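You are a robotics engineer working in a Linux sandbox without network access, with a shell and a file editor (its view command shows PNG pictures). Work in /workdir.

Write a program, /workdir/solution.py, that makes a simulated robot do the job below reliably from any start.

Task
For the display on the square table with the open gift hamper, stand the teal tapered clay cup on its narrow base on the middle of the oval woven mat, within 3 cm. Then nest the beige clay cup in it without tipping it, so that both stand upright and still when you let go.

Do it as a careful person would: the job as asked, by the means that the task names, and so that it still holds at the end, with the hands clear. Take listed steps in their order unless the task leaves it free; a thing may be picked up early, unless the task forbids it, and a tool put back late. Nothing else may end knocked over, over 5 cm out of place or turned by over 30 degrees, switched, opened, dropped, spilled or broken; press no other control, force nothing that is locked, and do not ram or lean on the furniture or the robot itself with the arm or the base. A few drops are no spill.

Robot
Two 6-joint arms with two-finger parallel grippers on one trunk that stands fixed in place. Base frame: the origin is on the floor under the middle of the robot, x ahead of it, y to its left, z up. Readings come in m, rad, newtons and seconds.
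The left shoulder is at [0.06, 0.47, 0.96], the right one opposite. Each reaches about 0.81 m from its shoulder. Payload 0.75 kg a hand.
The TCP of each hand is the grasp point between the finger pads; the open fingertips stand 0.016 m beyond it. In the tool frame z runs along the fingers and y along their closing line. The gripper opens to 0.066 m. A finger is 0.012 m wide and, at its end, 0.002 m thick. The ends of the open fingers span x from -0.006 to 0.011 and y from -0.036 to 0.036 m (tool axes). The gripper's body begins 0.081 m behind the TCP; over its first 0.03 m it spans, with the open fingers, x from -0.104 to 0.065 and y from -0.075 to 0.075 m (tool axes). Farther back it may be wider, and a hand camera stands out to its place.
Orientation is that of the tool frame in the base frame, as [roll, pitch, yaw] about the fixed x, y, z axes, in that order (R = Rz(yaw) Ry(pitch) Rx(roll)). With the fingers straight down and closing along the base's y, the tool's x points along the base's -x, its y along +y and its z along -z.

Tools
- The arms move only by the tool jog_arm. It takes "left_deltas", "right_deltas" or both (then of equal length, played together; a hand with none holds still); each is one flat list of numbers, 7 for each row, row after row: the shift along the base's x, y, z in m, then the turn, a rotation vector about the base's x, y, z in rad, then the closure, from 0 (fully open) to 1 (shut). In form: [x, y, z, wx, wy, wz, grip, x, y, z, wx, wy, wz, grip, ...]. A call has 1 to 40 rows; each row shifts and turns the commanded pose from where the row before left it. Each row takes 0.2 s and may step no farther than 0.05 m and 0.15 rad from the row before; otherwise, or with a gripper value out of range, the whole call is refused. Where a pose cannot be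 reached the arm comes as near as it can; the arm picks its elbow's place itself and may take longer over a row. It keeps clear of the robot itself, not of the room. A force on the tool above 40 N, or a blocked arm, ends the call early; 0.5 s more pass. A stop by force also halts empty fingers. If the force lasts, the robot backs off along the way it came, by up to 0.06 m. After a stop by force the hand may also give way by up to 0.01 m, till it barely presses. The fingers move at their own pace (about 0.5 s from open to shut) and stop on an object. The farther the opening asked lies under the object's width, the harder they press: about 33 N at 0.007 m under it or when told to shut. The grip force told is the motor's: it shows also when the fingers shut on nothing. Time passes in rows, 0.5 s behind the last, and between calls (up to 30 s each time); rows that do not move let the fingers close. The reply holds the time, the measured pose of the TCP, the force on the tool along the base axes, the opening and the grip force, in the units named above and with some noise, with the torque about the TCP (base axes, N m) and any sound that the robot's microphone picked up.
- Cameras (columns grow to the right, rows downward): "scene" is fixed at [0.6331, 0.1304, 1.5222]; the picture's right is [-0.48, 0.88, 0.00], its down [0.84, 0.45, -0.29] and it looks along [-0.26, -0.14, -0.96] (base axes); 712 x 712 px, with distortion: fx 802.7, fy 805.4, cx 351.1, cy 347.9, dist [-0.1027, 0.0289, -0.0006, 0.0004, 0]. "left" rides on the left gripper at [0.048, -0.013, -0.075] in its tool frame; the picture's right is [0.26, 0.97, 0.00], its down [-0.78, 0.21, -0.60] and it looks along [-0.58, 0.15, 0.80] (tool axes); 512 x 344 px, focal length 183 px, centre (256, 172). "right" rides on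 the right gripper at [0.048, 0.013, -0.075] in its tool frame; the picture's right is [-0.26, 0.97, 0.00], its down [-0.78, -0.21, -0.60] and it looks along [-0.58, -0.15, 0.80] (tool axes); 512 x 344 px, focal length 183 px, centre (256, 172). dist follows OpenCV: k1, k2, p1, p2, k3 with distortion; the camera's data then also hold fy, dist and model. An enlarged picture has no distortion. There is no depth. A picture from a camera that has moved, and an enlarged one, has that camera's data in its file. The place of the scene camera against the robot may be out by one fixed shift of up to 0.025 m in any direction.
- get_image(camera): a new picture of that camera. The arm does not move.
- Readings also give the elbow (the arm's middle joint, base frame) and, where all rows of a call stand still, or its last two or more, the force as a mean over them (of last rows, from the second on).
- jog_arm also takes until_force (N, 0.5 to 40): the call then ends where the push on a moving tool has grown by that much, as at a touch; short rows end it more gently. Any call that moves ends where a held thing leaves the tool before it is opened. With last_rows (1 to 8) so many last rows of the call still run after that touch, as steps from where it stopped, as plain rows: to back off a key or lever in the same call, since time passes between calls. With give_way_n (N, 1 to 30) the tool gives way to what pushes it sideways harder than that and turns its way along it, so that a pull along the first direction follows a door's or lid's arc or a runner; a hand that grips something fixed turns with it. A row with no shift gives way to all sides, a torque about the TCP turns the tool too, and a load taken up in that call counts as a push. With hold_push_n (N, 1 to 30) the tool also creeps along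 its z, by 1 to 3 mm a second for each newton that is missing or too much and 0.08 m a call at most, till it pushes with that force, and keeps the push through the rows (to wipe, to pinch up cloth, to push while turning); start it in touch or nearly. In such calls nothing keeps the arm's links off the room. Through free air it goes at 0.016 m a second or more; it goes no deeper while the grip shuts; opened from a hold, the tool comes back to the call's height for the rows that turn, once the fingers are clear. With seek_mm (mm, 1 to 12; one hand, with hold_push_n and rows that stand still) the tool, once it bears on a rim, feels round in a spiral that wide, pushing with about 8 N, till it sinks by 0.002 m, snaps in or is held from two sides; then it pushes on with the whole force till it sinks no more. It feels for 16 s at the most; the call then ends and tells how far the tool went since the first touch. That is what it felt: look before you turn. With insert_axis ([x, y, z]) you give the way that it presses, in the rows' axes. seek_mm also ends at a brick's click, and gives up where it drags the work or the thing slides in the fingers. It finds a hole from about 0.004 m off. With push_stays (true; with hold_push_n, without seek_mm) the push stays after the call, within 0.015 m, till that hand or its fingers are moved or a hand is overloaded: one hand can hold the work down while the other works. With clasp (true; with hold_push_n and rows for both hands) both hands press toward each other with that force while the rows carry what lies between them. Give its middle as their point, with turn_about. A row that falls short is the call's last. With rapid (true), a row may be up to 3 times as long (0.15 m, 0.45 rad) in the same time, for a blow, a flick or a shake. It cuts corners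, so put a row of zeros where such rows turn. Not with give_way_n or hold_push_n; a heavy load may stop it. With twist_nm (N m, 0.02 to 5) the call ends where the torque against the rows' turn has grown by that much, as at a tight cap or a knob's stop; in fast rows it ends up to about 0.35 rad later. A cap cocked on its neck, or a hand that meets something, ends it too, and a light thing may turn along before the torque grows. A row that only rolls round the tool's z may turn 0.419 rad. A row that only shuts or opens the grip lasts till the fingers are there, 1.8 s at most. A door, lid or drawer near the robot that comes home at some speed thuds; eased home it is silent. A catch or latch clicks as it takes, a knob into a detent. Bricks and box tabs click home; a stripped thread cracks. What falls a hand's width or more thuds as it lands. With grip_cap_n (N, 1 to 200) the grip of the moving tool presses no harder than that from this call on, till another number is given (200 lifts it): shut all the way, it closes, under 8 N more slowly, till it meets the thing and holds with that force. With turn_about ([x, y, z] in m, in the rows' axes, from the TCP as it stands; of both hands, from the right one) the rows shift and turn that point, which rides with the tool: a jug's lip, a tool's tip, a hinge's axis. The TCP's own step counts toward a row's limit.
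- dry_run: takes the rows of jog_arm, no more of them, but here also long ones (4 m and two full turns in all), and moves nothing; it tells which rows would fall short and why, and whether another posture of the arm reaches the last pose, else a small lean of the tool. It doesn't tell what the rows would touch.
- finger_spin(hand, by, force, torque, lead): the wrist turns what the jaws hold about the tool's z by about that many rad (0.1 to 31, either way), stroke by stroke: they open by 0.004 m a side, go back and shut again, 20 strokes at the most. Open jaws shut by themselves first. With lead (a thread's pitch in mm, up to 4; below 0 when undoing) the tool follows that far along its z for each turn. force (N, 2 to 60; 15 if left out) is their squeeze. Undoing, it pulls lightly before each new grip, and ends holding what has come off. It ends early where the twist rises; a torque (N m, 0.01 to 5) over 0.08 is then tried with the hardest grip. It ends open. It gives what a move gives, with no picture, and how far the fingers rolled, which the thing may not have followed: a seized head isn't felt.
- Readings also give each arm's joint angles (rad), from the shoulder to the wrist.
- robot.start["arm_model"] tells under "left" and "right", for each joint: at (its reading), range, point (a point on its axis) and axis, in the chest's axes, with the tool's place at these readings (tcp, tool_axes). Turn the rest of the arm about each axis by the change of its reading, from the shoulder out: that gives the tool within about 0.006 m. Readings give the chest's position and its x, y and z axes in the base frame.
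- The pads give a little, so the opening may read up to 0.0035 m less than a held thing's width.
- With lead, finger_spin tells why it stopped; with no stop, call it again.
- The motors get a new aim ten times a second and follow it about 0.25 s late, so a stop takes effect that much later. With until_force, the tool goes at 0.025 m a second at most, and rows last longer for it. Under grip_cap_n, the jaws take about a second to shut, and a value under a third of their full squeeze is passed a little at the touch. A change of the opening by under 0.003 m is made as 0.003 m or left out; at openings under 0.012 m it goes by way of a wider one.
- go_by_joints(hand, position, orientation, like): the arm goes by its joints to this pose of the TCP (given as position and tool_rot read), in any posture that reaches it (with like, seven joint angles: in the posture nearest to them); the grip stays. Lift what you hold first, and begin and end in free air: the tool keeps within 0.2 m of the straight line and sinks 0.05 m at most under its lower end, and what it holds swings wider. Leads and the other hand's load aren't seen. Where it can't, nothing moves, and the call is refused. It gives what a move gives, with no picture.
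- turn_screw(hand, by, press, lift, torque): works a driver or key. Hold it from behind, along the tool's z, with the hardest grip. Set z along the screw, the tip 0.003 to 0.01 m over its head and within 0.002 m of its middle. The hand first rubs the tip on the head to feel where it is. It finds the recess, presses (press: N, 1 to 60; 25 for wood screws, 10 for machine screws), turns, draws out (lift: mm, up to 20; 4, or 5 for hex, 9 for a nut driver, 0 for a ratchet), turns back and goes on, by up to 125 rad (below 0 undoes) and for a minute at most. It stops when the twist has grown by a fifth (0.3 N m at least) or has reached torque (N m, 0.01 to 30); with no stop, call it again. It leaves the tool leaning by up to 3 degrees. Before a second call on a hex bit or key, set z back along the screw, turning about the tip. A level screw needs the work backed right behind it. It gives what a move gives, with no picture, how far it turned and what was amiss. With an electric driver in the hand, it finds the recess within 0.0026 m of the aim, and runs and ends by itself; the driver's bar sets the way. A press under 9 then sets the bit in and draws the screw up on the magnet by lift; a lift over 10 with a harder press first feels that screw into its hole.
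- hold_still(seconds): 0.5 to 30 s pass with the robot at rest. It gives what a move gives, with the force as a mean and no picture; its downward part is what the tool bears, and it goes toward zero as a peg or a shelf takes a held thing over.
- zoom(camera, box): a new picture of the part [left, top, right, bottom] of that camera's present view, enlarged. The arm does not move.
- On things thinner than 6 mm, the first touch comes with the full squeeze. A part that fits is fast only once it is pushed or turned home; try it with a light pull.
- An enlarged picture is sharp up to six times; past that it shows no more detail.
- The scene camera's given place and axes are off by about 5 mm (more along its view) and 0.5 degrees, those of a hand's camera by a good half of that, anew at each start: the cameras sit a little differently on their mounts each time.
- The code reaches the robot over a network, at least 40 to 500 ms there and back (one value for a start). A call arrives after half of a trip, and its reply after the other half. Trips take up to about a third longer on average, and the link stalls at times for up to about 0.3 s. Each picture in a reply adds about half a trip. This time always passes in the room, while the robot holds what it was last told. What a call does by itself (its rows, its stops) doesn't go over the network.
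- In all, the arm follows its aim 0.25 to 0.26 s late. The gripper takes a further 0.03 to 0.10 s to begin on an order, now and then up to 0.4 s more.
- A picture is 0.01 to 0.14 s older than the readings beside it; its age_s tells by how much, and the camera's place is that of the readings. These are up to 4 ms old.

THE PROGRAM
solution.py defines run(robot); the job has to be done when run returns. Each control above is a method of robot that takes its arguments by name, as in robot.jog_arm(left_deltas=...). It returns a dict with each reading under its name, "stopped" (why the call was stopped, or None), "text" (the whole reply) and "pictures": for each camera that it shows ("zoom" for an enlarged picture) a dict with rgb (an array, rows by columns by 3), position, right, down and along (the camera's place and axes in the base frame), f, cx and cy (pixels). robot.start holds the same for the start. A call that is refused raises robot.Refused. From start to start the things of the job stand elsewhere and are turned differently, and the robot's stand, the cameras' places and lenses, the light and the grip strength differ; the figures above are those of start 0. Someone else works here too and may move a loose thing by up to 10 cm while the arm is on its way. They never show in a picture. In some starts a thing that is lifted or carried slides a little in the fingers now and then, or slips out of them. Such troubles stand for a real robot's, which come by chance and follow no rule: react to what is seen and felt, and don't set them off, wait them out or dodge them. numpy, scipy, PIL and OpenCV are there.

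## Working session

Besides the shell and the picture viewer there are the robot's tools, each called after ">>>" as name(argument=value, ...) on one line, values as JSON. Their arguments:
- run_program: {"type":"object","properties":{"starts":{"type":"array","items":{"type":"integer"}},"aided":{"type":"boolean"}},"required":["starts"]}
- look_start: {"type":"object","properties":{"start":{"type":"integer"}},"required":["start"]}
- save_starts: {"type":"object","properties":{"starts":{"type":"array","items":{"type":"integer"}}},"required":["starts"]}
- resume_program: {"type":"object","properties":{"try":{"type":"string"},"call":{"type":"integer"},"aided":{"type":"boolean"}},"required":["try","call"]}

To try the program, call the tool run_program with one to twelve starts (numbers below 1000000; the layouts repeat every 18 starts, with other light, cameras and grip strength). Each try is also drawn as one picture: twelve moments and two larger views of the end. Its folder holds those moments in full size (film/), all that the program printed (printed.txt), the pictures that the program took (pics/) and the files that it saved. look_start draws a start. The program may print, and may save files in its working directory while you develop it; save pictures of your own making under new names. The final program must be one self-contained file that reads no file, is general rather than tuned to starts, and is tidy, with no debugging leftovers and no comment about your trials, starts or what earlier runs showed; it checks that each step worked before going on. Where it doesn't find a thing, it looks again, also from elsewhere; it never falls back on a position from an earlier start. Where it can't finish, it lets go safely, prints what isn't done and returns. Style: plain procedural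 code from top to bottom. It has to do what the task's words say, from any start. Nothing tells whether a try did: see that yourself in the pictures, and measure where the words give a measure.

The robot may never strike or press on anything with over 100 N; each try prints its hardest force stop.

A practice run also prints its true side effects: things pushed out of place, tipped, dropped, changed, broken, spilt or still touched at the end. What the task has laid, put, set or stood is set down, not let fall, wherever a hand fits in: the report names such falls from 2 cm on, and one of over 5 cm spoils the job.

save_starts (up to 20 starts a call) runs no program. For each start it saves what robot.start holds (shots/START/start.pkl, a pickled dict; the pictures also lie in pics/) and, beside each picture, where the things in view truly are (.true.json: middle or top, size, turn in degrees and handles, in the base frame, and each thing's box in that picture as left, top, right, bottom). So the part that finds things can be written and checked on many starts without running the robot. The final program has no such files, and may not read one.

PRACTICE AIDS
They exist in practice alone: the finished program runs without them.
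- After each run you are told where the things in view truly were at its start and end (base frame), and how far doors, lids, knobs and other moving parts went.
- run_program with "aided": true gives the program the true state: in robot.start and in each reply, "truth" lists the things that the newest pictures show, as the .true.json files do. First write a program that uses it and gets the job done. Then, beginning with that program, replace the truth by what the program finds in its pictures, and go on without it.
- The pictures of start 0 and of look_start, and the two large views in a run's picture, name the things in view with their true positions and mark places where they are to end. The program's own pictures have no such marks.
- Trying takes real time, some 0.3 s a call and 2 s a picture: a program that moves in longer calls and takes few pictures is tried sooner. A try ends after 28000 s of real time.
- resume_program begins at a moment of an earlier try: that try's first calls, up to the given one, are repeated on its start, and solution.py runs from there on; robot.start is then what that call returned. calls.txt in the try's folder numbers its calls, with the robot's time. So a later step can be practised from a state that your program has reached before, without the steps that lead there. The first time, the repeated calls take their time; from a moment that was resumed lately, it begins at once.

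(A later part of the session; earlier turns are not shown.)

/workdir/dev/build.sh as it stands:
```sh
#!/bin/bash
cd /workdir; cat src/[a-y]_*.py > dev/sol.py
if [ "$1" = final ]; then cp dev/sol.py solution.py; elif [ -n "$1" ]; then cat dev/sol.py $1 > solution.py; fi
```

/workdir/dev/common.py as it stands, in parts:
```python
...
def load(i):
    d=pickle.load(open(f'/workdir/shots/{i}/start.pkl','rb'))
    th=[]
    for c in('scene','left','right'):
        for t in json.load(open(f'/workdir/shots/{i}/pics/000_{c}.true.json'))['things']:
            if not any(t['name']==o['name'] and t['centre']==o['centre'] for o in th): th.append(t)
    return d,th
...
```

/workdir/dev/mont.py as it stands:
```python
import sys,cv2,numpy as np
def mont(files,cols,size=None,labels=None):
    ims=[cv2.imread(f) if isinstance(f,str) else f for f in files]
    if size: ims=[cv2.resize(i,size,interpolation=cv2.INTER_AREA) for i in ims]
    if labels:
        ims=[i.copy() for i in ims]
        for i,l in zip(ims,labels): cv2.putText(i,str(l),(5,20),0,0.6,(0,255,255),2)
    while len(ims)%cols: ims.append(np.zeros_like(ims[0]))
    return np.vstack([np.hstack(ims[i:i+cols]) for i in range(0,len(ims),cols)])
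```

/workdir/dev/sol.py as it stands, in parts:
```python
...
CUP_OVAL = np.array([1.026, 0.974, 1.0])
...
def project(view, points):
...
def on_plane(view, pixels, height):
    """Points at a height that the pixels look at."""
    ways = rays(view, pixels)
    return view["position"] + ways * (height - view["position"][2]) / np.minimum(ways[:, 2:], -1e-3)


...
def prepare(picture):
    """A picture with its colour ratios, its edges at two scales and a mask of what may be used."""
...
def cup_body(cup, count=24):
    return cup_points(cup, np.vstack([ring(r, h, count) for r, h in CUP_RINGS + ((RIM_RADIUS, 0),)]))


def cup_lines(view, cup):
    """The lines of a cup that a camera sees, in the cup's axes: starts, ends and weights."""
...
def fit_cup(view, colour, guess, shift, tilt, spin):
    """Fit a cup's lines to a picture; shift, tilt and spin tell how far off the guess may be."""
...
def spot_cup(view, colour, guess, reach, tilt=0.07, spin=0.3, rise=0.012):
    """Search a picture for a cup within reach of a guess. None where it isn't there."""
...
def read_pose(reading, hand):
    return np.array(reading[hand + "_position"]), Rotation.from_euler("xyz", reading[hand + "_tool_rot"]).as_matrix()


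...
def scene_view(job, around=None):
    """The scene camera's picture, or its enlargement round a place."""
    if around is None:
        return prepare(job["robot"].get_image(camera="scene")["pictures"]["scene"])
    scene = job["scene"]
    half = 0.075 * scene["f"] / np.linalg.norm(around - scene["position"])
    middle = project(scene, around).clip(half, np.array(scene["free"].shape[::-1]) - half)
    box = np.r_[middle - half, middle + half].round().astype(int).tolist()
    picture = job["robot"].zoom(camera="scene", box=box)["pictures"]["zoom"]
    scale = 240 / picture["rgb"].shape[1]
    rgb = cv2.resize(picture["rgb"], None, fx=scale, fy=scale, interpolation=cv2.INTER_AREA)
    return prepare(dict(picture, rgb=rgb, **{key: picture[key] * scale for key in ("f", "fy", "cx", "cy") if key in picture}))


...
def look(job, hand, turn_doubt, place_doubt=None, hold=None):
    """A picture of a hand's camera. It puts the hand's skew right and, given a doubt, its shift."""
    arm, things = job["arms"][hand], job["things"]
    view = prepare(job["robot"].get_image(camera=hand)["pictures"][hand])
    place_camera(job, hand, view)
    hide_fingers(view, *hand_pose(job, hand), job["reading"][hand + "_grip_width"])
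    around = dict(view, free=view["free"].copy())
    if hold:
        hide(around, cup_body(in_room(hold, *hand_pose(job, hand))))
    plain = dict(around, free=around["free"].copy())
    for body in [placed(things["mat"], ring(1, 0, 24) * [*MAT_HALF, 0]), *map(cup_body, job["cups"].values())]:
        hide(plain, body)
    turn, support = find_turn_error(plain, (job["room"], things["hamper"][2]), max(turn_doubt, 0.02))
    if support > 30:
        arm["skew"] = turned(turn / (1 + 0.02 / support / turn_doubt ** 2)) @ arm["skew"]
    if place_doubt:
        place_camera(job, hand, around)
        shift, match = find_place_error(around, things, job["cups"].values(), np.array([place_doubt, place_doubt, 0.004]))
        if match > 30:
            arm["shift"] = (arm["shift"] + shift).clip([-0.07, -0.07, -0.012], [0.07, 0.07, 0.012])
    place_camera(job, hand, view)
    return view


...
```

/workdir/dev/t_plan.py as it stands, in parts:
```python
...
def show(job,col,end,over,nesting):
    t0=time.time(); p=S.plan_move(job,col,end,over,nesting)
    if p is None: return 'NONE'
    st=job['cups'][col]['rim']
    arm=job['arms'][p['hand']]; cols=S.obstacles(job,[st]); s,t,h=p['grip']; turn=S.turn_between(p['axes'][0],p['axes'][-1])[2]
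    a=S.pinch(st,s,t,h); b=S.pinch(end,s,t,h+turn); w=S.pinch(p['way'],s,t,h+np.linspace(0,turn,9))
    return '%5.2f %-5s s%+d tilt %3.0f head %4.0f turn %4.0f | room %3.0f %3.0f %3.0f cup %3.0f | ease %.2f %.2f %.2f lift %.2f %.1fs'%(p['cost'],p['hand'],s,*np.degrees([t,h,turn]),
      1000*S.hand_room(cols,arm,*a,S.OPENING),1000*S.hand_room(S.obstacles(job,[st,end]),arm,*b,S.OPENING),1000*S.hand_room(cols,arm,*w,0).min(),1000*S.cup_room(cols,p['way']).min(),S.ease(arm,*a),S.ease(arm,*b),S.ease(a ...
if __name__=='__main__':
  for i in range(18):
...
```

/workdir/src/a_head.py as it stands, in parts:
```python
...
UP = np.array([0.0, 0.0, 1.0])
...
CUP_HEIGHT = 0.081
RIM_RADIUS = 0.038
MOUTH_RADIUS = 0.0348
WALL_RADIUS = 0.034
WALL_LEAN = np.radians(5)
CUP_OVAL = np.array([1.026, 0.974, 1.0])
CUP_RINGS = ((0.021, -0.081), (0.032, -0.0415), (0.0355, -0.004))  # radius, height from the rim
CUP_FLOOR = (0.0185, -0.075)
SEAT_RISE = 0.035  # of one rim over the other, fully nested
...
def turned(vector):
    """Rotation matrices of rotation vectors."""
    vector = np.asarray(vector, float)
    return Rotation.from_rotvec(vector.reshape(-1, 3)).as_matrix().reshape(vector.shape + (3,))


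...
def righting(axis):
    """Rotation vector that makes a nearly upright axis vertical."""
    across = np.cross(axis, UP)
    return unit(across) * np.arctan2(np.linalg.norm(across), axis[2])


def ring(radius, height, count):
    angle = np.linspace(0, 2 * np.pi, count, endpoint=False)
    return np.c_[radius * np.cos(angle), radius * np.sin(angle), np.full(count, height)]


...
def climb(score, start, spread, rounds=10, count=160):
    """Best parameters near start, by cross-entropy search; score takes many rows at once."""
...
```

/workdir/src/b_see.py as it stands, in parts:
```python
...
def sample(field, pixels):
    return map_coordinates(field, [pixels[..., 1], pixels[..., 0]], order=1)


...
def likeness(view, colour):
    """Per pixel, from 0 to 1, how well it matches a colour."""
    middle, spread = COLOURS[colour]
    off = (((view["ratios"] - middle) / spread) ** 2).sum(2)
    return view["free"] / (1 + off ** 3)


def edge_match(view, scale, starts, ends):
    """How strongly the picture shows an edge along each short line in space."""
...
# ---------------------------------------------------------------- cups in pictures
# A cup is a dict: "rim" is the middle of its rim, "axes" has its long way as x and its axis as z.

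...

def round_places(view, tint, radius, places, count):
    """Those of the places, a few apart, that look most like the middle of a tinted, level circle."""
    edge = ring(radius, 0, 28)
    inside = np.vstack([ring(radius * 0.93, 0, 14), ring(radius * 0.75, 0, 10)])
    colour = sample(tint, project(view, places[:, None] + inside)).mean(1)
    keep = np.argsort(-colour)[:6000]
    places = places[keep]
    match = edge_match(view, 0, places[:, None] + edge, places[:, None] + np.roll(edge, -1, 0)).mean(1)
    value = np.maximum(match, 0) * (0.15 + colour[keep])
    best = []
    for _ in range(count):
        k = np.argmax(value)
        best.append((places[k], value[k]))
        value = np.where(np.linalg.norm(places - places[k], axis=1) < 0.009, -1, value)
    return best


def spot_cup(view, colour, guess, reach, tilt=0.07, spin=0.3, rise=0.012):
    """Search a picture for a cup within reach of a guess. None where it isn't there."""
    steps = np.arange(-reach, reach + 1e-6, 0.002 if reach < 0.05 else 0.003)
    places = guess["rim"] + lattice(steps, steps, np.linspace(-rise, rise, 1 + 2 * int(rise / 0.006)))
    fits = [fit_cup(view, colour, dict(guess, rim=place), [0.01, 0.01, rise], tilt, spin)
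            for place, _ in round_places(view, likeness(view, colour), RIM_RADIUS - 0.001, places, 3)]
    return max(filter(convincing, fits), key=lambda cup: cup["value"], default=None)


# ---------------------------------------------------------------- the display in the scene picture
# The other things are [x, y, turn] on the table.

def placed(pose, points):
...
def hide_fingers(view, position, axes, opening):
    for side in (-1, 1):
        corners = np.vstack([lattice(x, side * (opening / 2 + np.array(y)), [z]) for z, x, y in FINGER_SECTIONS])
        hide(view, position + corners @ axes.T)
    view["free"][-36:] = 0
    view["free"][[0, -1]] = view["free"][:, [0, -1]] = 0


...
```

View /workdir/view/z.png

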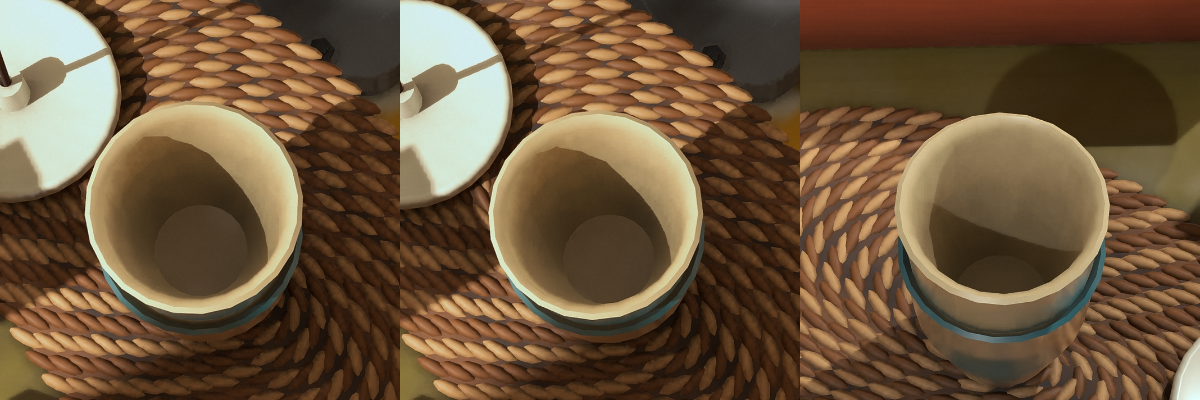

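```bash
cd /workdir/dev && cat > t_rise2.py <<'EOF'
from common import *
import sol as S
np.set_printoptions(suppress=True,linewidth=200,precision=4)
for run in sys.argv[1:]:
    L=pickle.load(open(f'/workdir/runs/{run}/log.pkl','rb'))
    for j,(n,name,k,r) in enumerate(L):
        if name=='zoom' and L[j+1][1]=='spot' and L[j+1][3]:
            c=L[j+1][3]; col=L[j+1][2]['colour']
            t=min([t for t in r['truth'] if t['name']=='clay cup'],key=lambda t:np.linalg.norm(np.array(t['centre'][:2])-c['rim'][:2])-0.2*t['centre'][2]*(col=='beige'))
            p=r['pictures']['zoom']; out=[]
            for size in (240,480):
                sc=size/p['rgb'].shape[1]
                v=S.prepare(dict(p,rgb=cv2.resize(p['rgb'],None,fx=sc,fy=sc,interpolation=cv2.INTER_AREA),**{q:p[q]*sc for q in('f','fy','cx','cy') if q in p}))
                f=S.fit_cup(v,col,c,[.02,.02,.1],0.01,1.0); f=S.fit_cup(v,col,f,[.02,.02,.1],0.01,1.0)
                out+=[1000*(f['rim'][2]-t['centre'][2]-.0405),(np.degrees(np.arctan2(f['axes'][1,0],f['axes'][0,0]))-t['yaw'])%180]
            print(run,n,col,p['rgb'].shape,t['centre'],'err z mm %.1f'%(1000*(c['rim'][2]-t['centre'][2]-.0405)),np.round(out,1))
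EOF
python3 t_rise2.py 011_start1 011_start3 008_start6
```

```text
011_start1 4 teal (712, 712, 3) [0.62, 0.214, 0.661] err z mm 11.3 [ 11.5 173.6   3.7   7.3]
011_start1 5 beige (712, 712, 3) [0.496, -0.158, 0.661] err z mm 2.6 [ 10.1  10.1  -1.5 167.9]
011_start1 46 teal (712, 712, 3) [0.488, 0.043, 0.667] err z mm 3.1 [ 3.2 14.   3.2 25.4]
011_start1 47 beige (712, 712, 3) [0.496, -0.158, 0.661] err z mm 16.9 [ 14.1 144.3  11.8 139. ]
011_start1 59 teal (712, 712, 3) [0.488, 0.043, 0.667] err z mm 3.0 [ 3.9 14.2  3.2 25.9]
011_start1 60 beige (712, 712, 3) [0.548, -0.131, 0.661] err z mm 17.9 [17.3 73.  14.2 79.8]
011_start1 130 beige (712, 712, 3) [0.487, 0.041, 0.712] err z mm 12.7 [13.6 70.5 19.2 64.8]
011_start1 247 beige (712, 712, 3) [0.485, 0.045, 0.701] err z mm 13.6 [13.9 67.8  8.1 49. ]
011_start3 4 teal (712, 712, 3) [0.54, -0.492, 0.661] err z mm 17.4 [ 9.1 24.2  9.2 30.1]
011_start3 5 beige (712, 712, 3) [0.203, -0.674, 0.661] err z mm 6.3 [ 6.5 64.6  7.2 66. ]
011_start3 45 teal (712, 712, 3) [0.331, -0.514, 0.667] err z mm 21.0 [ 22.5 147.5  18.3 118.6]
011_start3 46 beige (712, 712, 3) [0.203, -0.674, 0.661] err z mm 35.6 [37.   4.2 39.7 11. ]
011_start3 167 beige (712, 712, 3) [0.325, -0.509, 0.701] err z mm -16.5 [-15.7 155.6 -16.1 162.2]
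008_start6 4 teal (712, 712, 3) [0.3, 0.709, 0.661] err z mm -1.3 [ 15.2 177.4  -1.4 124.6]
008_start6 5 beige (712, 712, 3) [0.468, 0.373, 0.661] err z mm -1.4 [ -6.2 114.3   9.9 109.8]
008_start6 44 teal (712, 712, 3) [0.315, 0.491, 0.667] err z mm -7.0 [1.9 8.7 5.5 8.2]
008_start6 45 beige (712, 712, 3) [0.468, 0.373, 0.661] err z mm -1.4 [ -6.6 114.2  13.7 113.2]
```

```bash
cd /workdir/dev && cat > t_rim.py <<'EOF'
from common import *
import sol as S
np.set_printoptions(suppress=True,linewidth=200,precision=2)
ims=[]
for run in sys.argv[1:]:
    L=pickle.load(open(f'/workdir/runs/{run}/log.pkl','rb'))
    for j,(n,name,k,r) in enumerate(L):
        if name=='zoom' and L[j+1][1]=='spot' and L[j+1][3]:
            c=L[j+1][3]; col=L[j+1][2]['colour']
            t=min([t for t in r['truth'] if t['name']=='clay cup'],key=lambda t:np.linalg.norm(np.array(t['centre'][:2])-c['rim'][:2])-0.2*t['centre'][2]*(col=='beige'))
            p=r['pictures']['zoom']
            z=t['centre'][2]+.0405; m=S.on_plane(p,S.project(p,c['rim']),z)[0]
            A=np.radians(np.arange(0,360,0.5)+t['yaw']); R=np.arange(.030,.044,.0001)
            P=m+R[:,None,None]*np.stack([np.cos(A),np.sin(A),0*A],-1)
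            u=S.project(p,P).astype(np.float32); im=cv2.remap(p['rgb'],u[...,0],u[...,1],cv2.INTER_LINEAR)
            ims.append(im[::-1,:,::-1].copy()); cv2.putText(ims[-1],f'{run} {n} {col}',(2,12),0,.4,(255,255,255))
cv2.imwrite('/workdir/view/z.png',np.hstack([np.vstack(ims[:6]),np.vstack(ims[6:12])]))
EOF
python3 t_rim.py 011_start1 011_start3
```

```text
(no output)
```

View /workdir/view/z.png

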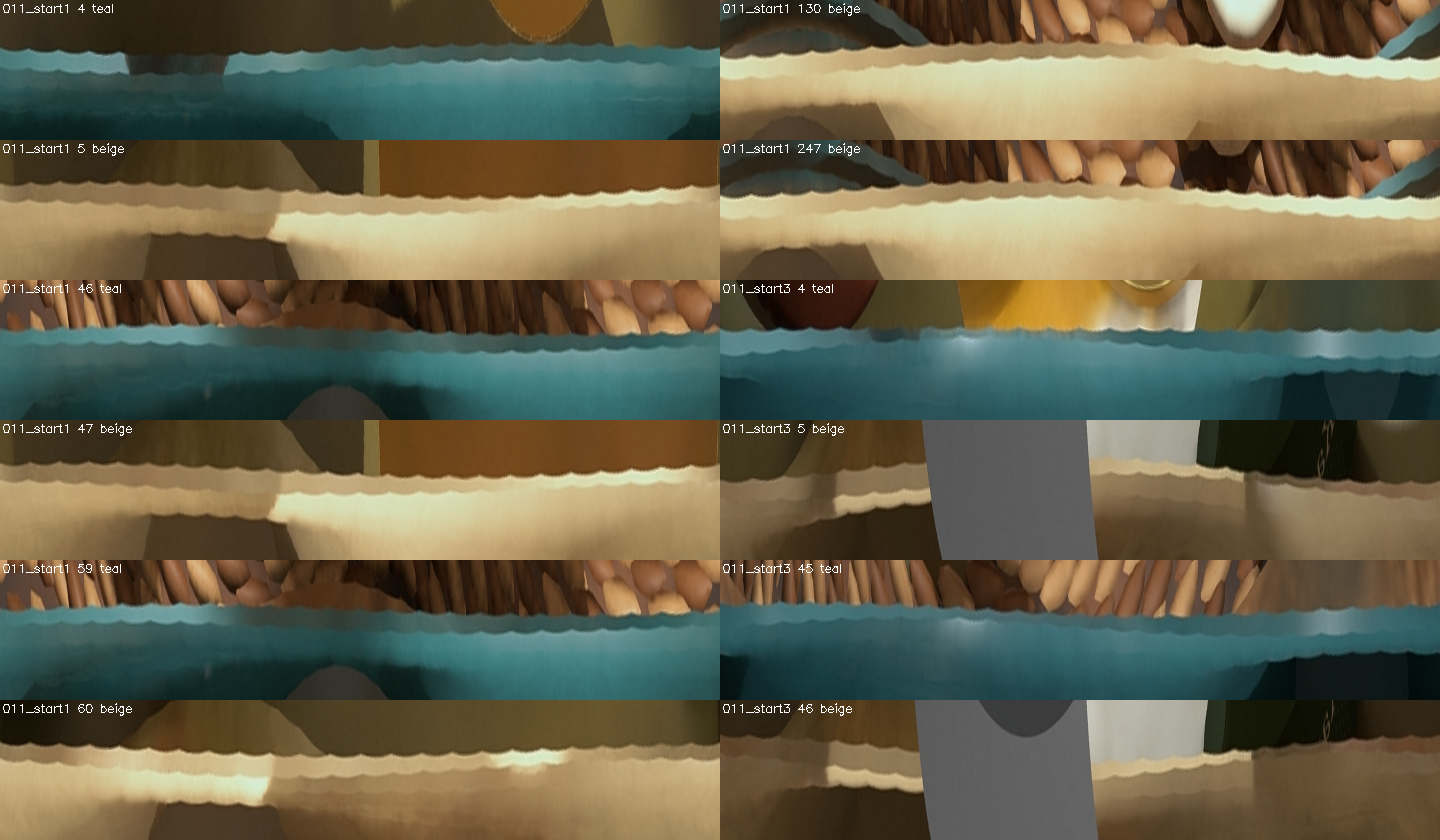

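```bash
cd /workdir/dev && cat > t_cal.py <<'EOF'
from common import *
import sol as S
np.set_printoptions(suppress=True,linewidth=200,precision=2)
def samples(runs):
    out=[]
    for run in runs:
        L=pickle.load(open(f'/workdir/runs/{run}/log.pkl','rb')); pic=None
        for n,name,k,r in L:
            if name=='get_image': pic=(k['camera'],r)
            if name=='zoom': pic=None
            if name=='look': cam=r['cam']
            if name=='spot' and pic and pic[0]!='scene' and r:
                p=dict(pic[1]['pictures'][pic[0]],**cam); free=np.unpackbits(k['free'])[:344*512].reshape(344,512).astype(np.float32)
                out.append(dict(run=run,n=n,p=p,free=free,cup=r,colour=k['colour'],guess=k['guess'],a=k['a'],truth=pic[1].get('truth')))
    return out
if __name__=='__main__':
    X=samples(['011_start1','011_start3']); print(len(X))
    S.CUP_OVAL[:]=1; S.RIM_RADIUS=.0387; S.MOUTH_RADIUS=.0365
    ims=[]
    for x in [X[i] for i in (1,3,5,9,12,-22,-21,-14)]:
        v=S.prepare(x['p']); v['free']=x['free']; c=S.fit_cup(v,x['colour'],x['cup'],.006,.03,1e-3)
        u=S.project(v,S.cup_body(c)); lo=np.maximum(u.min(0)-10,0).astype(int); size=int((u.max(0)-lo).max()+10); k=400/size
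        im=cv2.warpAffine(x['p']['rgb'],np.array([[k,0,-lo[0]*k],[0,k,-lo[1]*k]]),(400,400),flags=cv2.INTER_CUBIC)[...,::-1].copy()
        a,b,w=S.cup_lines(v,c)
        for q in (S.project(v,c['rim']+a@c['axes'].T)-lo)*k: cv2.circle(im,tuple(q.round().astype(int)),1,(0,0,255),-1)
        cv2.putText(im,'%s %d %.2f'%(x['run'],x['n'],c['value']),(2,12),0,.4,(255,255,255)); ims.append(im)
    cv2.imwrite('/workdir/view/z.png',np.vstack([np.hstack(ims[:4]),np.hstack(ims[4:])]))
EOF
python3 t_cal.py
```

```text
65
```

View /workdir/view/z.png

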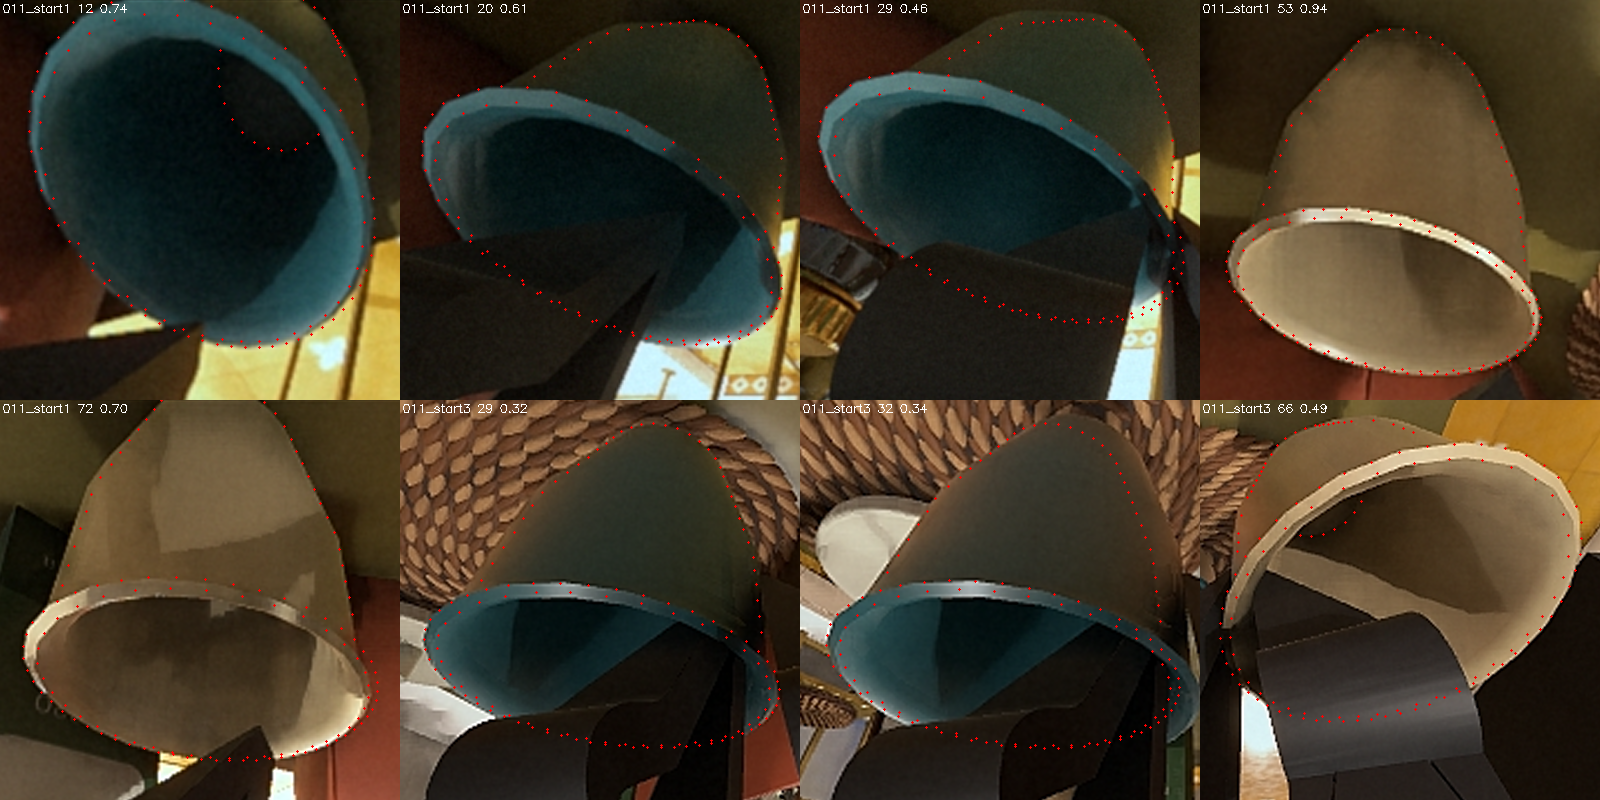

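```bash
cd /workdir && python3 - <<'EOF'
def sub(path, old, new):
    s=open(path).read(); assert s.count(old)==1,(path,old,s.count(old)); open(path,'w').write(s.replace(old,new))
sub('src/a_head.py','''RIM_RADIUS = 0.038
MOUTH_RADIUS = 0.0348
''','''RIM_RADIUS = 0.0387
''')
sub('src/a_head.py','''CUP_OVAL = np.array([1.026, 0.974, 1.0])
CUP_RINGS = ((0.021, -0.081), (0.032, -0.0415), (0.0355, -0.004))  # radius, height from the rim
''','''CUP_MOUTH = (0.0365, 0.0)  # each ring: radius, height from the top
CUP_LIP = (RIM_RADIUS, -0.002)
CUP_WALL = ((0.021, -0.081), (0.032, -0.0415), (0.0355, -0.005))
''')
s=open('src/b_see.py').read()
a=s.index('# A cup is a dict'); b=s.index('def round_places')
s=s[:a]+'''# A cup is a dict: "rim" is the middle of its top, "axis" points from its base to there.

def upright(rim):
    return {"rim": np.array(rim, float), "axis": UP}


def cup_points(cup, local):
    return cup["rim"] + local @ turned(righting(cup["axis"]))


def cup_body(cup, count=24):
    return cup_points(cup, np.vstack([ring(*section, count) for section in CUP_WALL + (CUP_LIP, CUP_MOUTH)]))


def cup_lines(view, cup):
    """The lines of a cup that a camera sees, from the middle of its rim: starts, ends and weights."""
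    eye = (view["position"] - cup["rim"]) @ turned(righting(cup["axis"])).T

    def through(points, radius, height):
        crossing = points + (eye - points) * (height - points[:, 2:]) / (eye[2] - points[:, 2:])
        return np.linalg.norm(crossing[:, :2], axis=1) < radius

    mouth, lip, floor = ring(*CUP_MOUTH, 56), ring(*CUP_LIP, 56), ring(*CUP_FLOOR, 24)
    parts = [(loop[seen], np.roll(loop, -1, 0)[seen], weight) for loop, seen, weight in (
        (mouth, np.ones(56, bool), 1.0), (lip, ~through(lip, CUP_MOUTH[0] + 0.0005, 0), 1.0),
        (floor, through(floor, CUP_MOUTH[0] - 0.002, 0), 0.5))]
    body = np.vstack([ring(*section, 36) for section in CUP_WALL])
    hull = body[cv2.convexHull(project(view, cup_points(cup, body)).astype(np.float32), returnPoints=False)[:, 0]]
    for a, b in zip(hull, np.roll(hull, -1, 0)):
        steps = np.linspace(a, b, 2 + int(np.linalg.norm(b - a) / 0.005))
        seen = ~through((steps[1:] + steps[:-1]) / 2, RIM_RADIUS + 0.001, CUP_LIP[1])
        parts.append((steps[:-1][seen], steps[1:][seen], 1.0))
    starts, ends = (cup_points(cup, np.vstack([part[k] for part in parts])) - cup["rim"] for k in (0, 1))
    weights = np.concatenate([np.full(len(a), weight) for a, _, weight in parts])
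    return starts, ends, weights / weights.sum()


def fit_cup(view, colour, guess, shift, tilt):
    """Fit a cup's lines to a picture; shift and tilt tell how far off the guess may be."""
    doubt = np.r_[np.broadcast_to(shift, 3), tilt, tilt]
    across = turned(righting(guess["axis"]))[:2]
    found = np.zeros(5)

    def posed(x):
        return {"rim": guess["rim"] + x[:3], "axis": turned(x[3:] @ across) @ guess["axis"]}

    for scale, spread in ((0, [0.004, 0.004, 0.005, 0.07, 0.07]), (1, [0.001, 0.001, 0.002, 0.03, 0.03])):
        lines = cup_lines(view, posed(found))

        def score(x):
            turn = turned((found[3:] - x[:, 3:]) @ across)
            a, b = (guess["rim"] + x[:, None, :3] + points @ turn for points in lines[:2])
            return edge_match(view, scale, a, b) @ lines[2] - 0.008 * ((x / doubt) ** 2).sum(1)

        found, value = climb(score, found, np.minimum(doubt, spread), rounds=12, count=200)
    cup = dict(posed(found), value=value)
    mouth, lip, inside = (cup_points(cup, ring(*section, 56)) for section in (CUP_MOUTH, CUP_LIP, (0.034, 0)))
    cup["seen"] = sample(view["free"], project(view, mouth)).mean()
    edges = np.maximum(*[edge_match(view, 1, loop, np.roll(loop, -1, 0)) for loop in (mouth, lip)])
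    cup["sharp"] = edges.mean() / max(cup["seen"], 0.01)
    spots = project(view, np.vstack([(mouth + lip) / 2, inside]))
    cup["tint"] = sample(likeness(view, colour), spots).sum() / max(sample(view["free"], spots).sum(), 1)
    return cup


def convincing(cup):
    return cup["seen"] > 0.25 and cup["sharp"] > 0.5 and cup["tint"] > 0.25


'''+s[b:]
s=s.replace("reach, tilt=0.07, spin=0.3, rise=0.012):","reach, tilt, rise):").replace("[0.01, 0.01, rise], tilt, spin)","[0.01, 0.01, rise], tilt)")
open('src/b_see.py','w').write(s)
EOF
dev/build.sh; cd dev; cat > t_cal2.py <<'EOF'
from t_cal import *
X=samples(['011_start1','011_start3'])
V=[]
for x in X:
    v=S.prepare(x['p']); v['free']=x['free']; V.append(v); x['c']=dict(rim=x['cup']['rim'],axis=x['cup']['axes'][:,2])
def total(scale=1):
    t=0
    for v,x in zip(V,X):
        if x['c']['value']<0.35: continue
        a,b,w=S.cup_lines(v,x['c']); t+=S.edge_match(v,scale,x['c']['rim']+a,x['c']['rim']+b).sum()
    return t
P=np.array([.0365,-.002,.021,.032,-.0415,.0355,-.005,.0185,-.075,.0387])
def put(P):
    S.CUP_MOUTH=(P[0],0); S.CUP_LIP=(P[9],P[1]); S.CUP_WALL=((P[2],-.081),(P[3],P[4]),(P[5],P[6])); S.CUP_FLOOR=(P[7],P[8])
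for it in range(5):
    put(P)
    for v,x in zip(V,X): x['c']=S.fit_cup(v,x['colour'],x['c'],.006,.08)
    print(it,np.mean([x['c']['value'] for x in X]),(P*1000).round(1),flush=True)
    for k,st in enumerate([.0003,.0004,.0004,.0004,.002,.0004,.002,.0006,.002]):
        vals=[]
        for d in range(-3,4):
            Q=P.copy(); Q[k]+=d*st
            if k==6: Q[k]=min(Q[k],-.003)
            put(Q); vals.append(total())
        vals=np.array(vals); P[k]+=(np.argmax(vals)-3)*st; P[6]=min(P[6],-.003)
print((P*1000).round(1))
EOF
time python3 t_cal2.py
```

```text
0 0.6317416329110518 [ 36.5  -2.   21.   32.  -41.5  35.5  -5.   18.5 -75.   38.7]
1 0.6598587309811276 [ 36.5  -1.6  20.6  32.4 -41.5  35.1  -5.   18.5 -77.   38.7]
2 0.7005118313785014 [ 36.5  -1.2  20.6  32.8 -41.5  36.3  -9.   18.5 -77.   38.7]
3 0.697396042836662 [ 36.5  -1.2  20.6  32.8 -41.5  36.3 -11.   18.5 -77.   38.7]
4 0.6952715043101321 [ 36.5  -1.2  20.6  32.8 -41.5  36.3 -11.   18.5 -77.   38.7]
[ 36.5  -1.2  20.6  32.8 -41.5  36.3 -11.   18.5 -77.   38.7]
real	1m20.581s
user	1m18.995s
sys	0m0.687s
```

```bash
cd /workdir && python3 - <<'EOF'
def sub(path, old, new):
    s=open(path).read(); assert s.count(old)==1,(path,old,s.count(old)); open(path,'w').write(s.replace(old,new))
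sub('src/a_head.py','CUP_LIP = (RIM_RADIUS, -0.002)','CUP_LIP = (RIM_RADIUS, -0.0012)')
sub('src/a_head.py','((0.021, -0.081), (0.032, -0.0415), (0.0355, -0.005))','((0.0206, -0.081), (0.0328, -0.0415), (0.0365, -0.008))')
sub('src/a_head.py','CUP_FLOOR = (0.0185, -0.075)','CUP_FLOOR = (0.0185, -0.077)')
EOF
dev/build.sh; cd dev; cat > t_cal3.py <<'EOF'
from t_cal import *
def tile(x,v,c,text,size=300):
    u=S.project(v,S.cup_body(c)); lo=(u.min(0)-10).astype(int); k=size/int((u.max(0)-lo).max()+10)
    im=cv2.warpAffine(x['p']['rgb'],np.array([[k,0,-lo[0]*k],[0,k,-lo[1]*k]]),(size,size),flags=cv2.INTER_CUBIC)[...,::-1].copy()
    fr=cv2.warpAffine(v['free'],np.array([[k,0,-lo[0]*k],[0,k,-lo[1]*k]]),(size,size)); im[fr<.5]=im[fr<.5]*.7+[60,0,0]
    a,b,w=S.cup_lines(v,c)
    for q in (S.project(v,c['rim']+a)-lo)*k: cv2.circle(im,tuple(q.round().astype(int)),1,(0,0,255),-1)
    cv2.putText(im,text,(2,12),0,.4,(255,255,255)); return im
def sheet(ims,n=5,name='z'):
    ims=ims+[ims[0]*0]*(-len(ims)%n); cv2.imwrite(f'/workdir/view/{name}.png',np.vstack([np.hstack(ims[i:i+n]) for i in range(0,len(ims),n)]))
def conv(c): return dict(rim=c['rim'],axis=c['axes'][:,2]) if 'axes' in c else c
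if __name__=='__main__':
    X=samples(['011_start1','011_start3','008_start6']); R=[]
    for x in X:
        v=S.prepare(x['p']); v['free']=x['free']; c=S.spot_cup(v,x['colour'],conv(x['guess']),*[x['a'][i] for i in(0,1,3)]) if len(x['a'])==4 else 0
        if c==0: continue
        if c is None: print('NONE',x['run'],x['n']); continue
        R.append((c['value']/c['seen']**.5,tile(x,v,c,'%s %d v%.2f s%.2f h%.2f t%.2f'%(x['run'][-6:],x['n'],c['value'],c['seen'],c['sharp'],c['tint']))))
    R.sort(key=lambda r:r[0]); sheet([r[1] for r in R[:10]+R[30::12][:5]])
EOF
python3 t_cal3.py
```

```text
NONE 011_start1 53
NONE 008_start6 68
```

View /workdir/view/z.png

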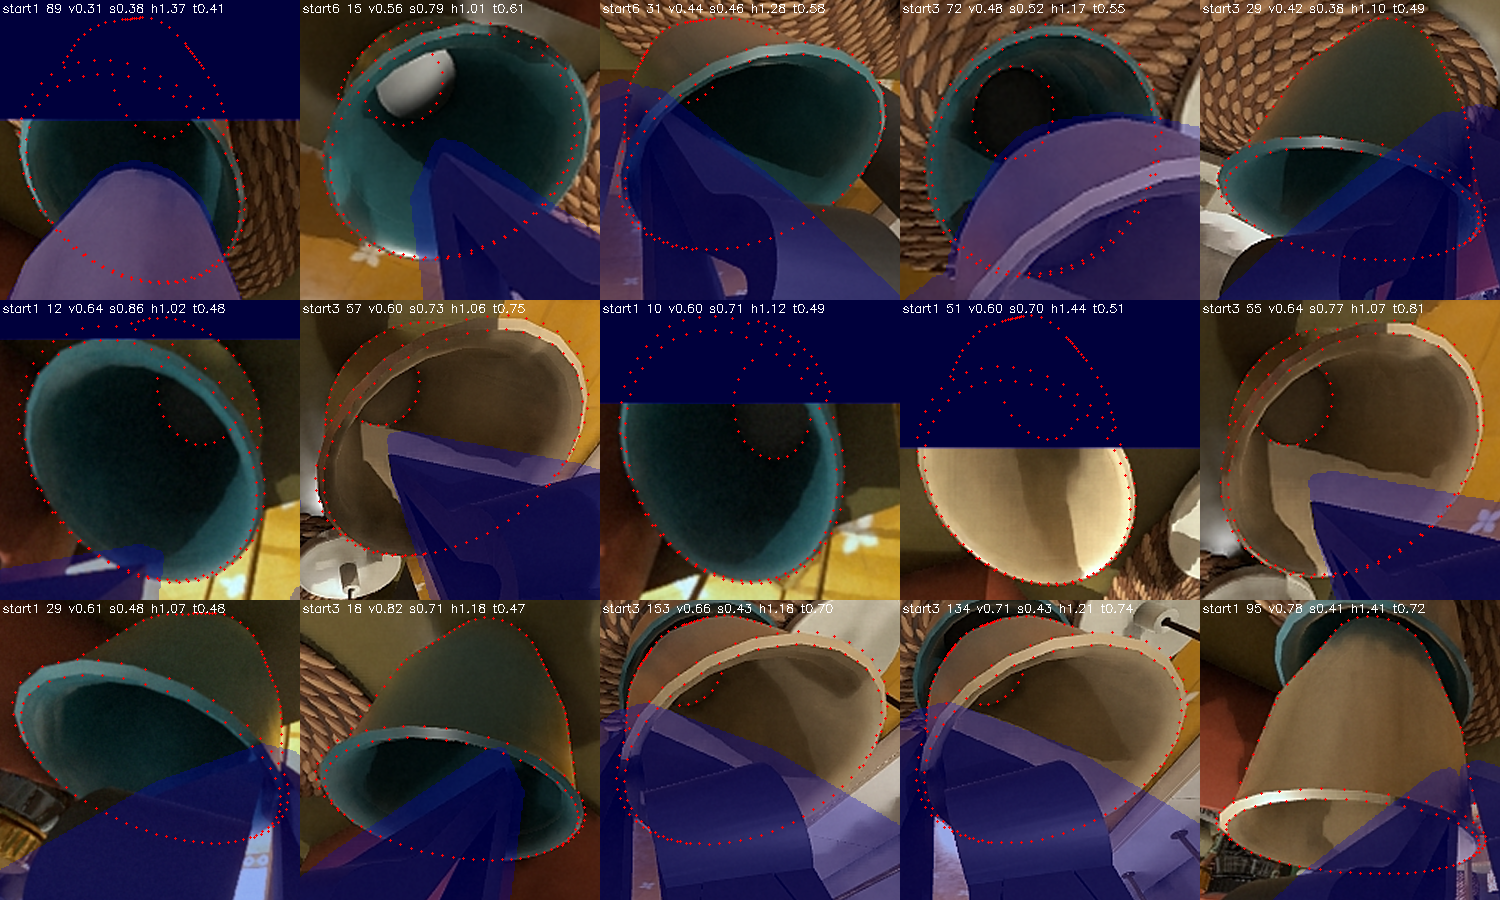

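```bash
cd /workdir/dev && cat > t_cal4.py <<'EOF'
from t_cal3 import *
import time,inspect
X=[x for x in samples(['011_start1','011_start3','008_start6']) if len(x['a'])==4]
for x in X: x['v']=S.prepare(x['p']); x['v']['free']=x['free']
src=inspect.getsource(S.fit_cup); old='((0, [0.004, 0.004, 0.005, 0.07, 0.07]), (1, [0.001, 0.001, 0.002, 0.03, 0.03]))'
S.convincing=lambda c:True
for name,new in (('base',old),('3st','((0, [0.004, 0.004, 0.005, 0.07, 0.07]), (1, [0.002, 0.002, 0.003, 0.04, 0.04]), (1, [0.001, 0.001, 0.0015, 0.02, 0.02]))')):
    exec(src.replace(old,new),S.__dict__); t=time.time(); o=[]
    for x in X:
        c=S.spot_cup(x['v'],x['colour'],conv(x['guess']),*[x['a'][i] for i in(0,1,3)]); o.append(c)
        if (x['n'],x['run'][-1]) in((53,'1'),(68,'6'),(89,'1'),(72,'3')): print(x['run'],x['n'],x['colour'],{k:np.round(v,4) for k,v in c.items()})
    print(name,np.mean([c['value'] for c in o]),(time.time()-t)/len(X),np.sort([c['sharp'] for c in o])[:5],np.sort([c['tint'] for c in o])[:5])
    if name=='base': B=o
    else: print(np.sort([c['value']-b['value'] for c,b in zip(o,B)]).round(2))
EOF
python3 t_cal4.py
```

```text
011_start1 53 beige {'rim': array([ 0.5 , -0.16,  0.69]), 'axis': array([ 0.  , -0.01,  1.  ]), 'value': np.float64(0.1311), 'seen': np.float32(1.0), 'sharp': np.float64(0.315), 'tint': np.float64(0.4595)}
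011_start1 89 beige {'rim': array([0.49, 0.04, 0.81]), 'axis': array([0.03, 0.03, 1.  ]), 'value': np.float64(0.8074), 'seen': np.float32(0.4115), 'sharp': np.float64(1.3348), 'tint': np.float64(0.7193)}
011_start1 89 teal {'rim': array([0.49, 0.03, 0.71]), 'axis': array([0.01, 0.01, 1.  ]), 'value': np.float64(0.3072), 'seen': np.float32(0.375), 'sharp': np.float64(1.3675), 'tint': np.float64(0.41)}
011_start3 72 beige {'rim': array([ 0.32, -0.5 ,  0.81]), 'axis': array([-0.04, -0.01,  1.  ]), 'value': np.float64(0.6698), 'seen': np.float32(0.4264), 'sharp': np.float64(1.1265), 'tint': np.float64(0.6897)}
011_start3 72 teal {'rim': array([ 0.33, -0.51,  0.71]), 'axis': array([-0.01, -0.01,  1.  ]), 'value': np.float64(0.4797), 'seen': np.float32(0.5179), 'sharp': np.float64(1.1668), 'tint': np.float64(0.5545)}
008_start6 68 beige {'rim': array([0.32, 0.49, 0.81]), 'axis': array([-0.  , -0.01,  1.  ]), 'value': np.float64(0.6482), 'seen': np.float32(0.4464), 'sharp': np.float64(1.186), 'tint': np.float64(0.7547)}
008_start6 68 teal {'rim': array([0.33, 0.49, 0.71]), 'axis': array([ 0.  , -0.02,  1.  ]), 'value': np.float64(0.4555), 'seen': np.float32(0.5357), 'sharp': np.float64(0.9874), 'tint': np.float64(0.2469)}
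base 0.6740344740269593 0.3496407686945904 [0.31 0.84 0.89 0.95 0.99] [0.25 0.37 0.39 0.41 0.43]
011_start1 53 beige {'rim': array([ 0.5 , -0.16,  0.69]), 'axis': array([-0.,  0.,  1.]), 'value': np.float64(0.1382), 'seen': np.float32(1.0), 'sharp': np.float64(0.3014), 'tint': np.float64(0.4658)}
011_start1 89 beige {'rim': array([0.49, 0.04, 0.81]), 'axis': array([0.03, 0.03, 1.  ]), 'value': np.float64(0.8136), 'seen': np.float32(0.4116), 'sharp': np.float64(1.3292), 'tint': np.float64(0.7199)}
011_start1 89 teal {'rim': array([0.49, 0.03, 0.71]), 'axis': array([0.01, 0.01, 1.  ]), 'value': np.float64(0.3073), 'seen': np.float32(0.375), 'sharp': np.float64(1.3696), 'tint': np.float64(0.4099)}
011_start3 72 beige {'rim': array([ 0.32, -0.5 ,  0.81]), 'axis': array([-0.04, -0.01,  1.  ]), 'value': np.float64(0.6655), 'seen': np.float32(0.4275), 'sharp': np.float64(1.131), 'tint': np.float64(0.6894)}
011_start3 72 teal {'rim': array([ 0.33, -0.51,  0.71]), 'axis': array([-0.01, -0.01,  1.  ]), 'value': np.float64(0.4797), 'seen': np.float32(0.5179), 'sharp': np.float64(1.1674), 'tint': np.float64(0.5545)}
008_start6 68 beige {'rim': array([0.32, 0.49, 0.81]), 'axis': array([-0.  , -0.01,  1.  ]), 'value': np.float64(0.6482), 'seen': np.float32(0.4464), 'sharp': np.float64(1.1859), 'tint': np.float64(0.7545)}
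008_start6 68 teal {'rim': array([0.33, 0.49, 0.71]), 'axis': array([ 0.  , -0.02,  1.  ]), 'value': np.float64(0.4639), 'seen': np.float32(0.5357), 'sharp': np.float64(0.9899), 'tint': np.float64(0.2469)}
3st 0.6757809363945303 0.5369807237602142 [0.3  0.84 0.89 0.96 0.99] [0.25 0.37 0.39 0.41 0.41]
[-0.03 -0.02 -0.01 -0.01 -0.01 -0.01 -0.01 -0.01 -0.01 -0.   -0.   -0.   -0.   -0.   -0.   -0.   -0.   -0.   -0.   -0.   -0.   -0.   -0.   -0.   -0.   -0.   -0.   -0.   -0.   -0.   -0.    0.    0.
  0.    0.    0.    0.    0.    0.    0.    0.    0.    0.    0.    0.    0.    0.    0.    0.    0.    0.    0.    0.    0.    0.    0.    0.    0.    0.    0.    0.    0.    0.    0.    0.    0.
  0.    0.    0.    0.    0.01  0.01  0.01  0.01  0.01  0.01  0.01  0.01  0.01  0.01  0.02  0.02  0.13]
```

```bash
cd /workdir && python3 - <<'EOF'
def sub(path, old, new):
    s=open(path).read(); assert s.count(old)==1,(path,old,s.count(old)); open(path,'w').write(s.replace(old,new))
sub('src/b_see.py','cup["sharp"] > 0.5 and cup["tint"] > 0.25','cup["sharp"] > 0.6 and cup["tint"] > 0.15')
sub('src/b_see.py','''

# ---------------------------------------------------------------- the display in the scene picture''','''

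def nest_rise(view, inner):
    """How far the inner cup's rim stands over the teal lip round it. None where that lip doesn't show."""
    eye = view["position"] - inner["rim"]
    angles = np.arctan2(eye[1], eye[0]) + np.linspace(-1.1, 1.1, 31)
    arc = np.c_[np.cos(angles), np.sin(angles), np.zeros(len(angles))]
    rises = np.arange(0.026, 0.056, 0.0005)
    mouth, lip = (inner["rim"] - rises[:, None, None] * inner["axis"] + radius * arc + height * UP
                  for radius, height in (CUP_MOUTH, CUP_LIP))
    edges = sum(edge_match(view, 1, line[:, :-1], line[:, 1:]).mean(1) for line in (mouth, lip))
    tint = sample(np.clip((0.1 - view["ratios"][..., 0]) / 0.3, 0, 1), project(view, (mouth + lip) / 2)).mean(1)
    value = edges * tint
    return rises[np.argmax(value)] if value.max() > 0.25 else None


# ---------------------------------------------------------------- the display in the scene picture''')
EOF
dev/build.sh; cd dev; cat > t_rise3.py <<'EOF'
from t_cal3 import *
ims=[]
for run in ['011_start1','011_start3','008_start6']:
    L=pickle.load(open(f'/workdir/runs/{run}/log.pkl','rb')); hold=None
    for n,name,k,r in L:
        if name=='jog_arm': rd=r
        if name=='look':
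            hand=k['hand']; p0,a0=S.read_pose(rd,hand); shift=r['pose'][0]-p0; skew=r['pose'][1]@a0.T; pose=r['pose']; mount=np.array([r['cam']['position']-pose[0],r['cam']['right'],r['cam']['down'],r['cam']['along']])@pose[1]
        if name=='spot' and r and k['colour']=='beige' and 'pose' in dir(): c=conv(r); hold=((c['rim']-pose[0])@pose[1],c['axis']@pose[1])
        if name=='get_image' and k['camera']!='scene' and hold:
            t=sorted([t for t in r['truth'] if t['name']=='clay cup'],key=lambda t:t['centre'][2])
            if len(t)<2 or np.linalg.norm(np.subtract(t[0]['centre'],t[1]['centre']))>.053 or rd[k['camera']+'_grip_width']>.04: continue
            p,a=S.read_pose(rd,hand); p=p+shift; a=skew@a; m=mount@a.T
            v=S.prepare(dict(r['pictures'][hand],position=p+m[0],right=m[1],down=m[2],along=m[3])); S.hide_fingers(v,p,a,rd[hand+'_grip_width'])
            c=S.spot_cup(v,'beige',dict(rim=p+a@hold[0],axis=a@hold[1]),.008,.08,.012)
            rise=S.nest_rise(v,c); e=v['position']-c['rim']
            tr=1000*(t[1]['centre'][2]-t[0]['centre'][2])
            print(run,n,'true %.0f'%tr,'tilts',t[0]['tilt'],t[1]['tilt'],'est',rise and round(1000*rise,1),'off-axis %.0f up %.0f'%(1000*np.hypot(*e[:2]),1000*e[2]),'tilt %.1f'%np.degrees(np.arccos(c['axis'][2])))
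            ims.append(tile(dict(p=v),v,c,'%s %d true %.0f est %s'%(run[-6:],n,tr,rise and round(1000*rise))))
sheet(ims[::3])
EOF
python3 t_rise3.py
```

```text
011_start1 101 true 45 tilts 2 0 est 41.0 off-axis 95 up 30 tilt 1.9
011_start1 109 true 49 tilts 2 1 est 44.0 off-axis 94 up 31 tilt 2.3
011_start1 121 true 45 tilts 1 1 est 41.5 off-axis 95 up 31 tilt 2.0
011_start1 143 true 46 tilts 0 3 est 42.0 off-axis 80 up 50 tilt 3.0
011_start1 154 true 45 tilts 0 1 est 55.5 off-axis 83 up 59 tilt 3.3
011_start1 164 true 44 tilts 2 1 est 40.5 off-axis 77 up 55 tilt 0.8
011_start1 174 true 44 tilts 1 0 est 46.5 off-axis 79 up 57 tilt 1.3
011_start1 184 true 47 tilts 2 1 est 44.0 off-axis 77 up 55 tilt 0.5
011_start1 195 true 51 tilts 1 1 est 51.5 off-axis 77 up 54 tilt 0.4
011_start1 206 true 47 tilts 1 2 est 45.0 off-axis 76 up 55 tilt 0.8
011_start1 217 true 48 tilts 1 1 est 45.5 off-axis 77 up 55 tilt 1.7
011_start1 228 true 47 tilts 1 1 est 45.0 off-axis 77 up 54 tilt 0.5
011_start1 238 true 38 tilts 0 1 est 41.5 off-axis 80 up 59 tilt 2.0
011_start3 81 true 44 tilts 3 2 est 39.0 off-axis 68 up 61 tilt 3.3
011_start3 90 true 42 tilts 3 2 est 33.0 off-axis 69 up 61 tilt 2.9
011_start3 96 true 40 tilts 3 2 est 31.5 off-axis 69 up 63 tilt 3.9
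011_start3 103 true 45 tilts 3 3 est 40.0 off-axis 65 up 58 tilt 3.1
011_start3 112 true 44 tilts 4 2 est 41.0 off-axis 69 up 62 tilt 1.1
011_start3 121 true 42 tilts 4 2 est 30.0 off-axis 63 up 55 tilt 0.9
011_start3 131 true 44 tilts 1 2 est 39.5 off-axis 66 up 57 tilt 1.9
011_start3 141 true 45 tilts 0 2 est 40.0 off-axis 66 up 58 tilt 2.2
011_start3 150 true 44 tilts 0 2 est 33.0 off-axis 70 up 66 tilt 4.3
011_start3 159 true 33 tilts 1 1 est 29.5 off-axis 66 up 59 tilt 1.3
008_start6 77 true 49 tilts 0 0 est 43.0 off-axis 78 up 55 tilt 1.3
008_start6 79 true 45 tilts 2 1 est 37.5 off-axis 77 up 53 tilt 1.5
008_start6 81 true 44 tilts 0 3 est 36.5 off-axis 76 up 52 tilt 0.6
008_start6 83 true 45 tilts 0 3 est 41.5 off-axis 78 up 50 tilt 2.6
008_start6 85 true 44 tilts 0 3 est 36.0 off-axis 74 up 47 tilt 2.1
```

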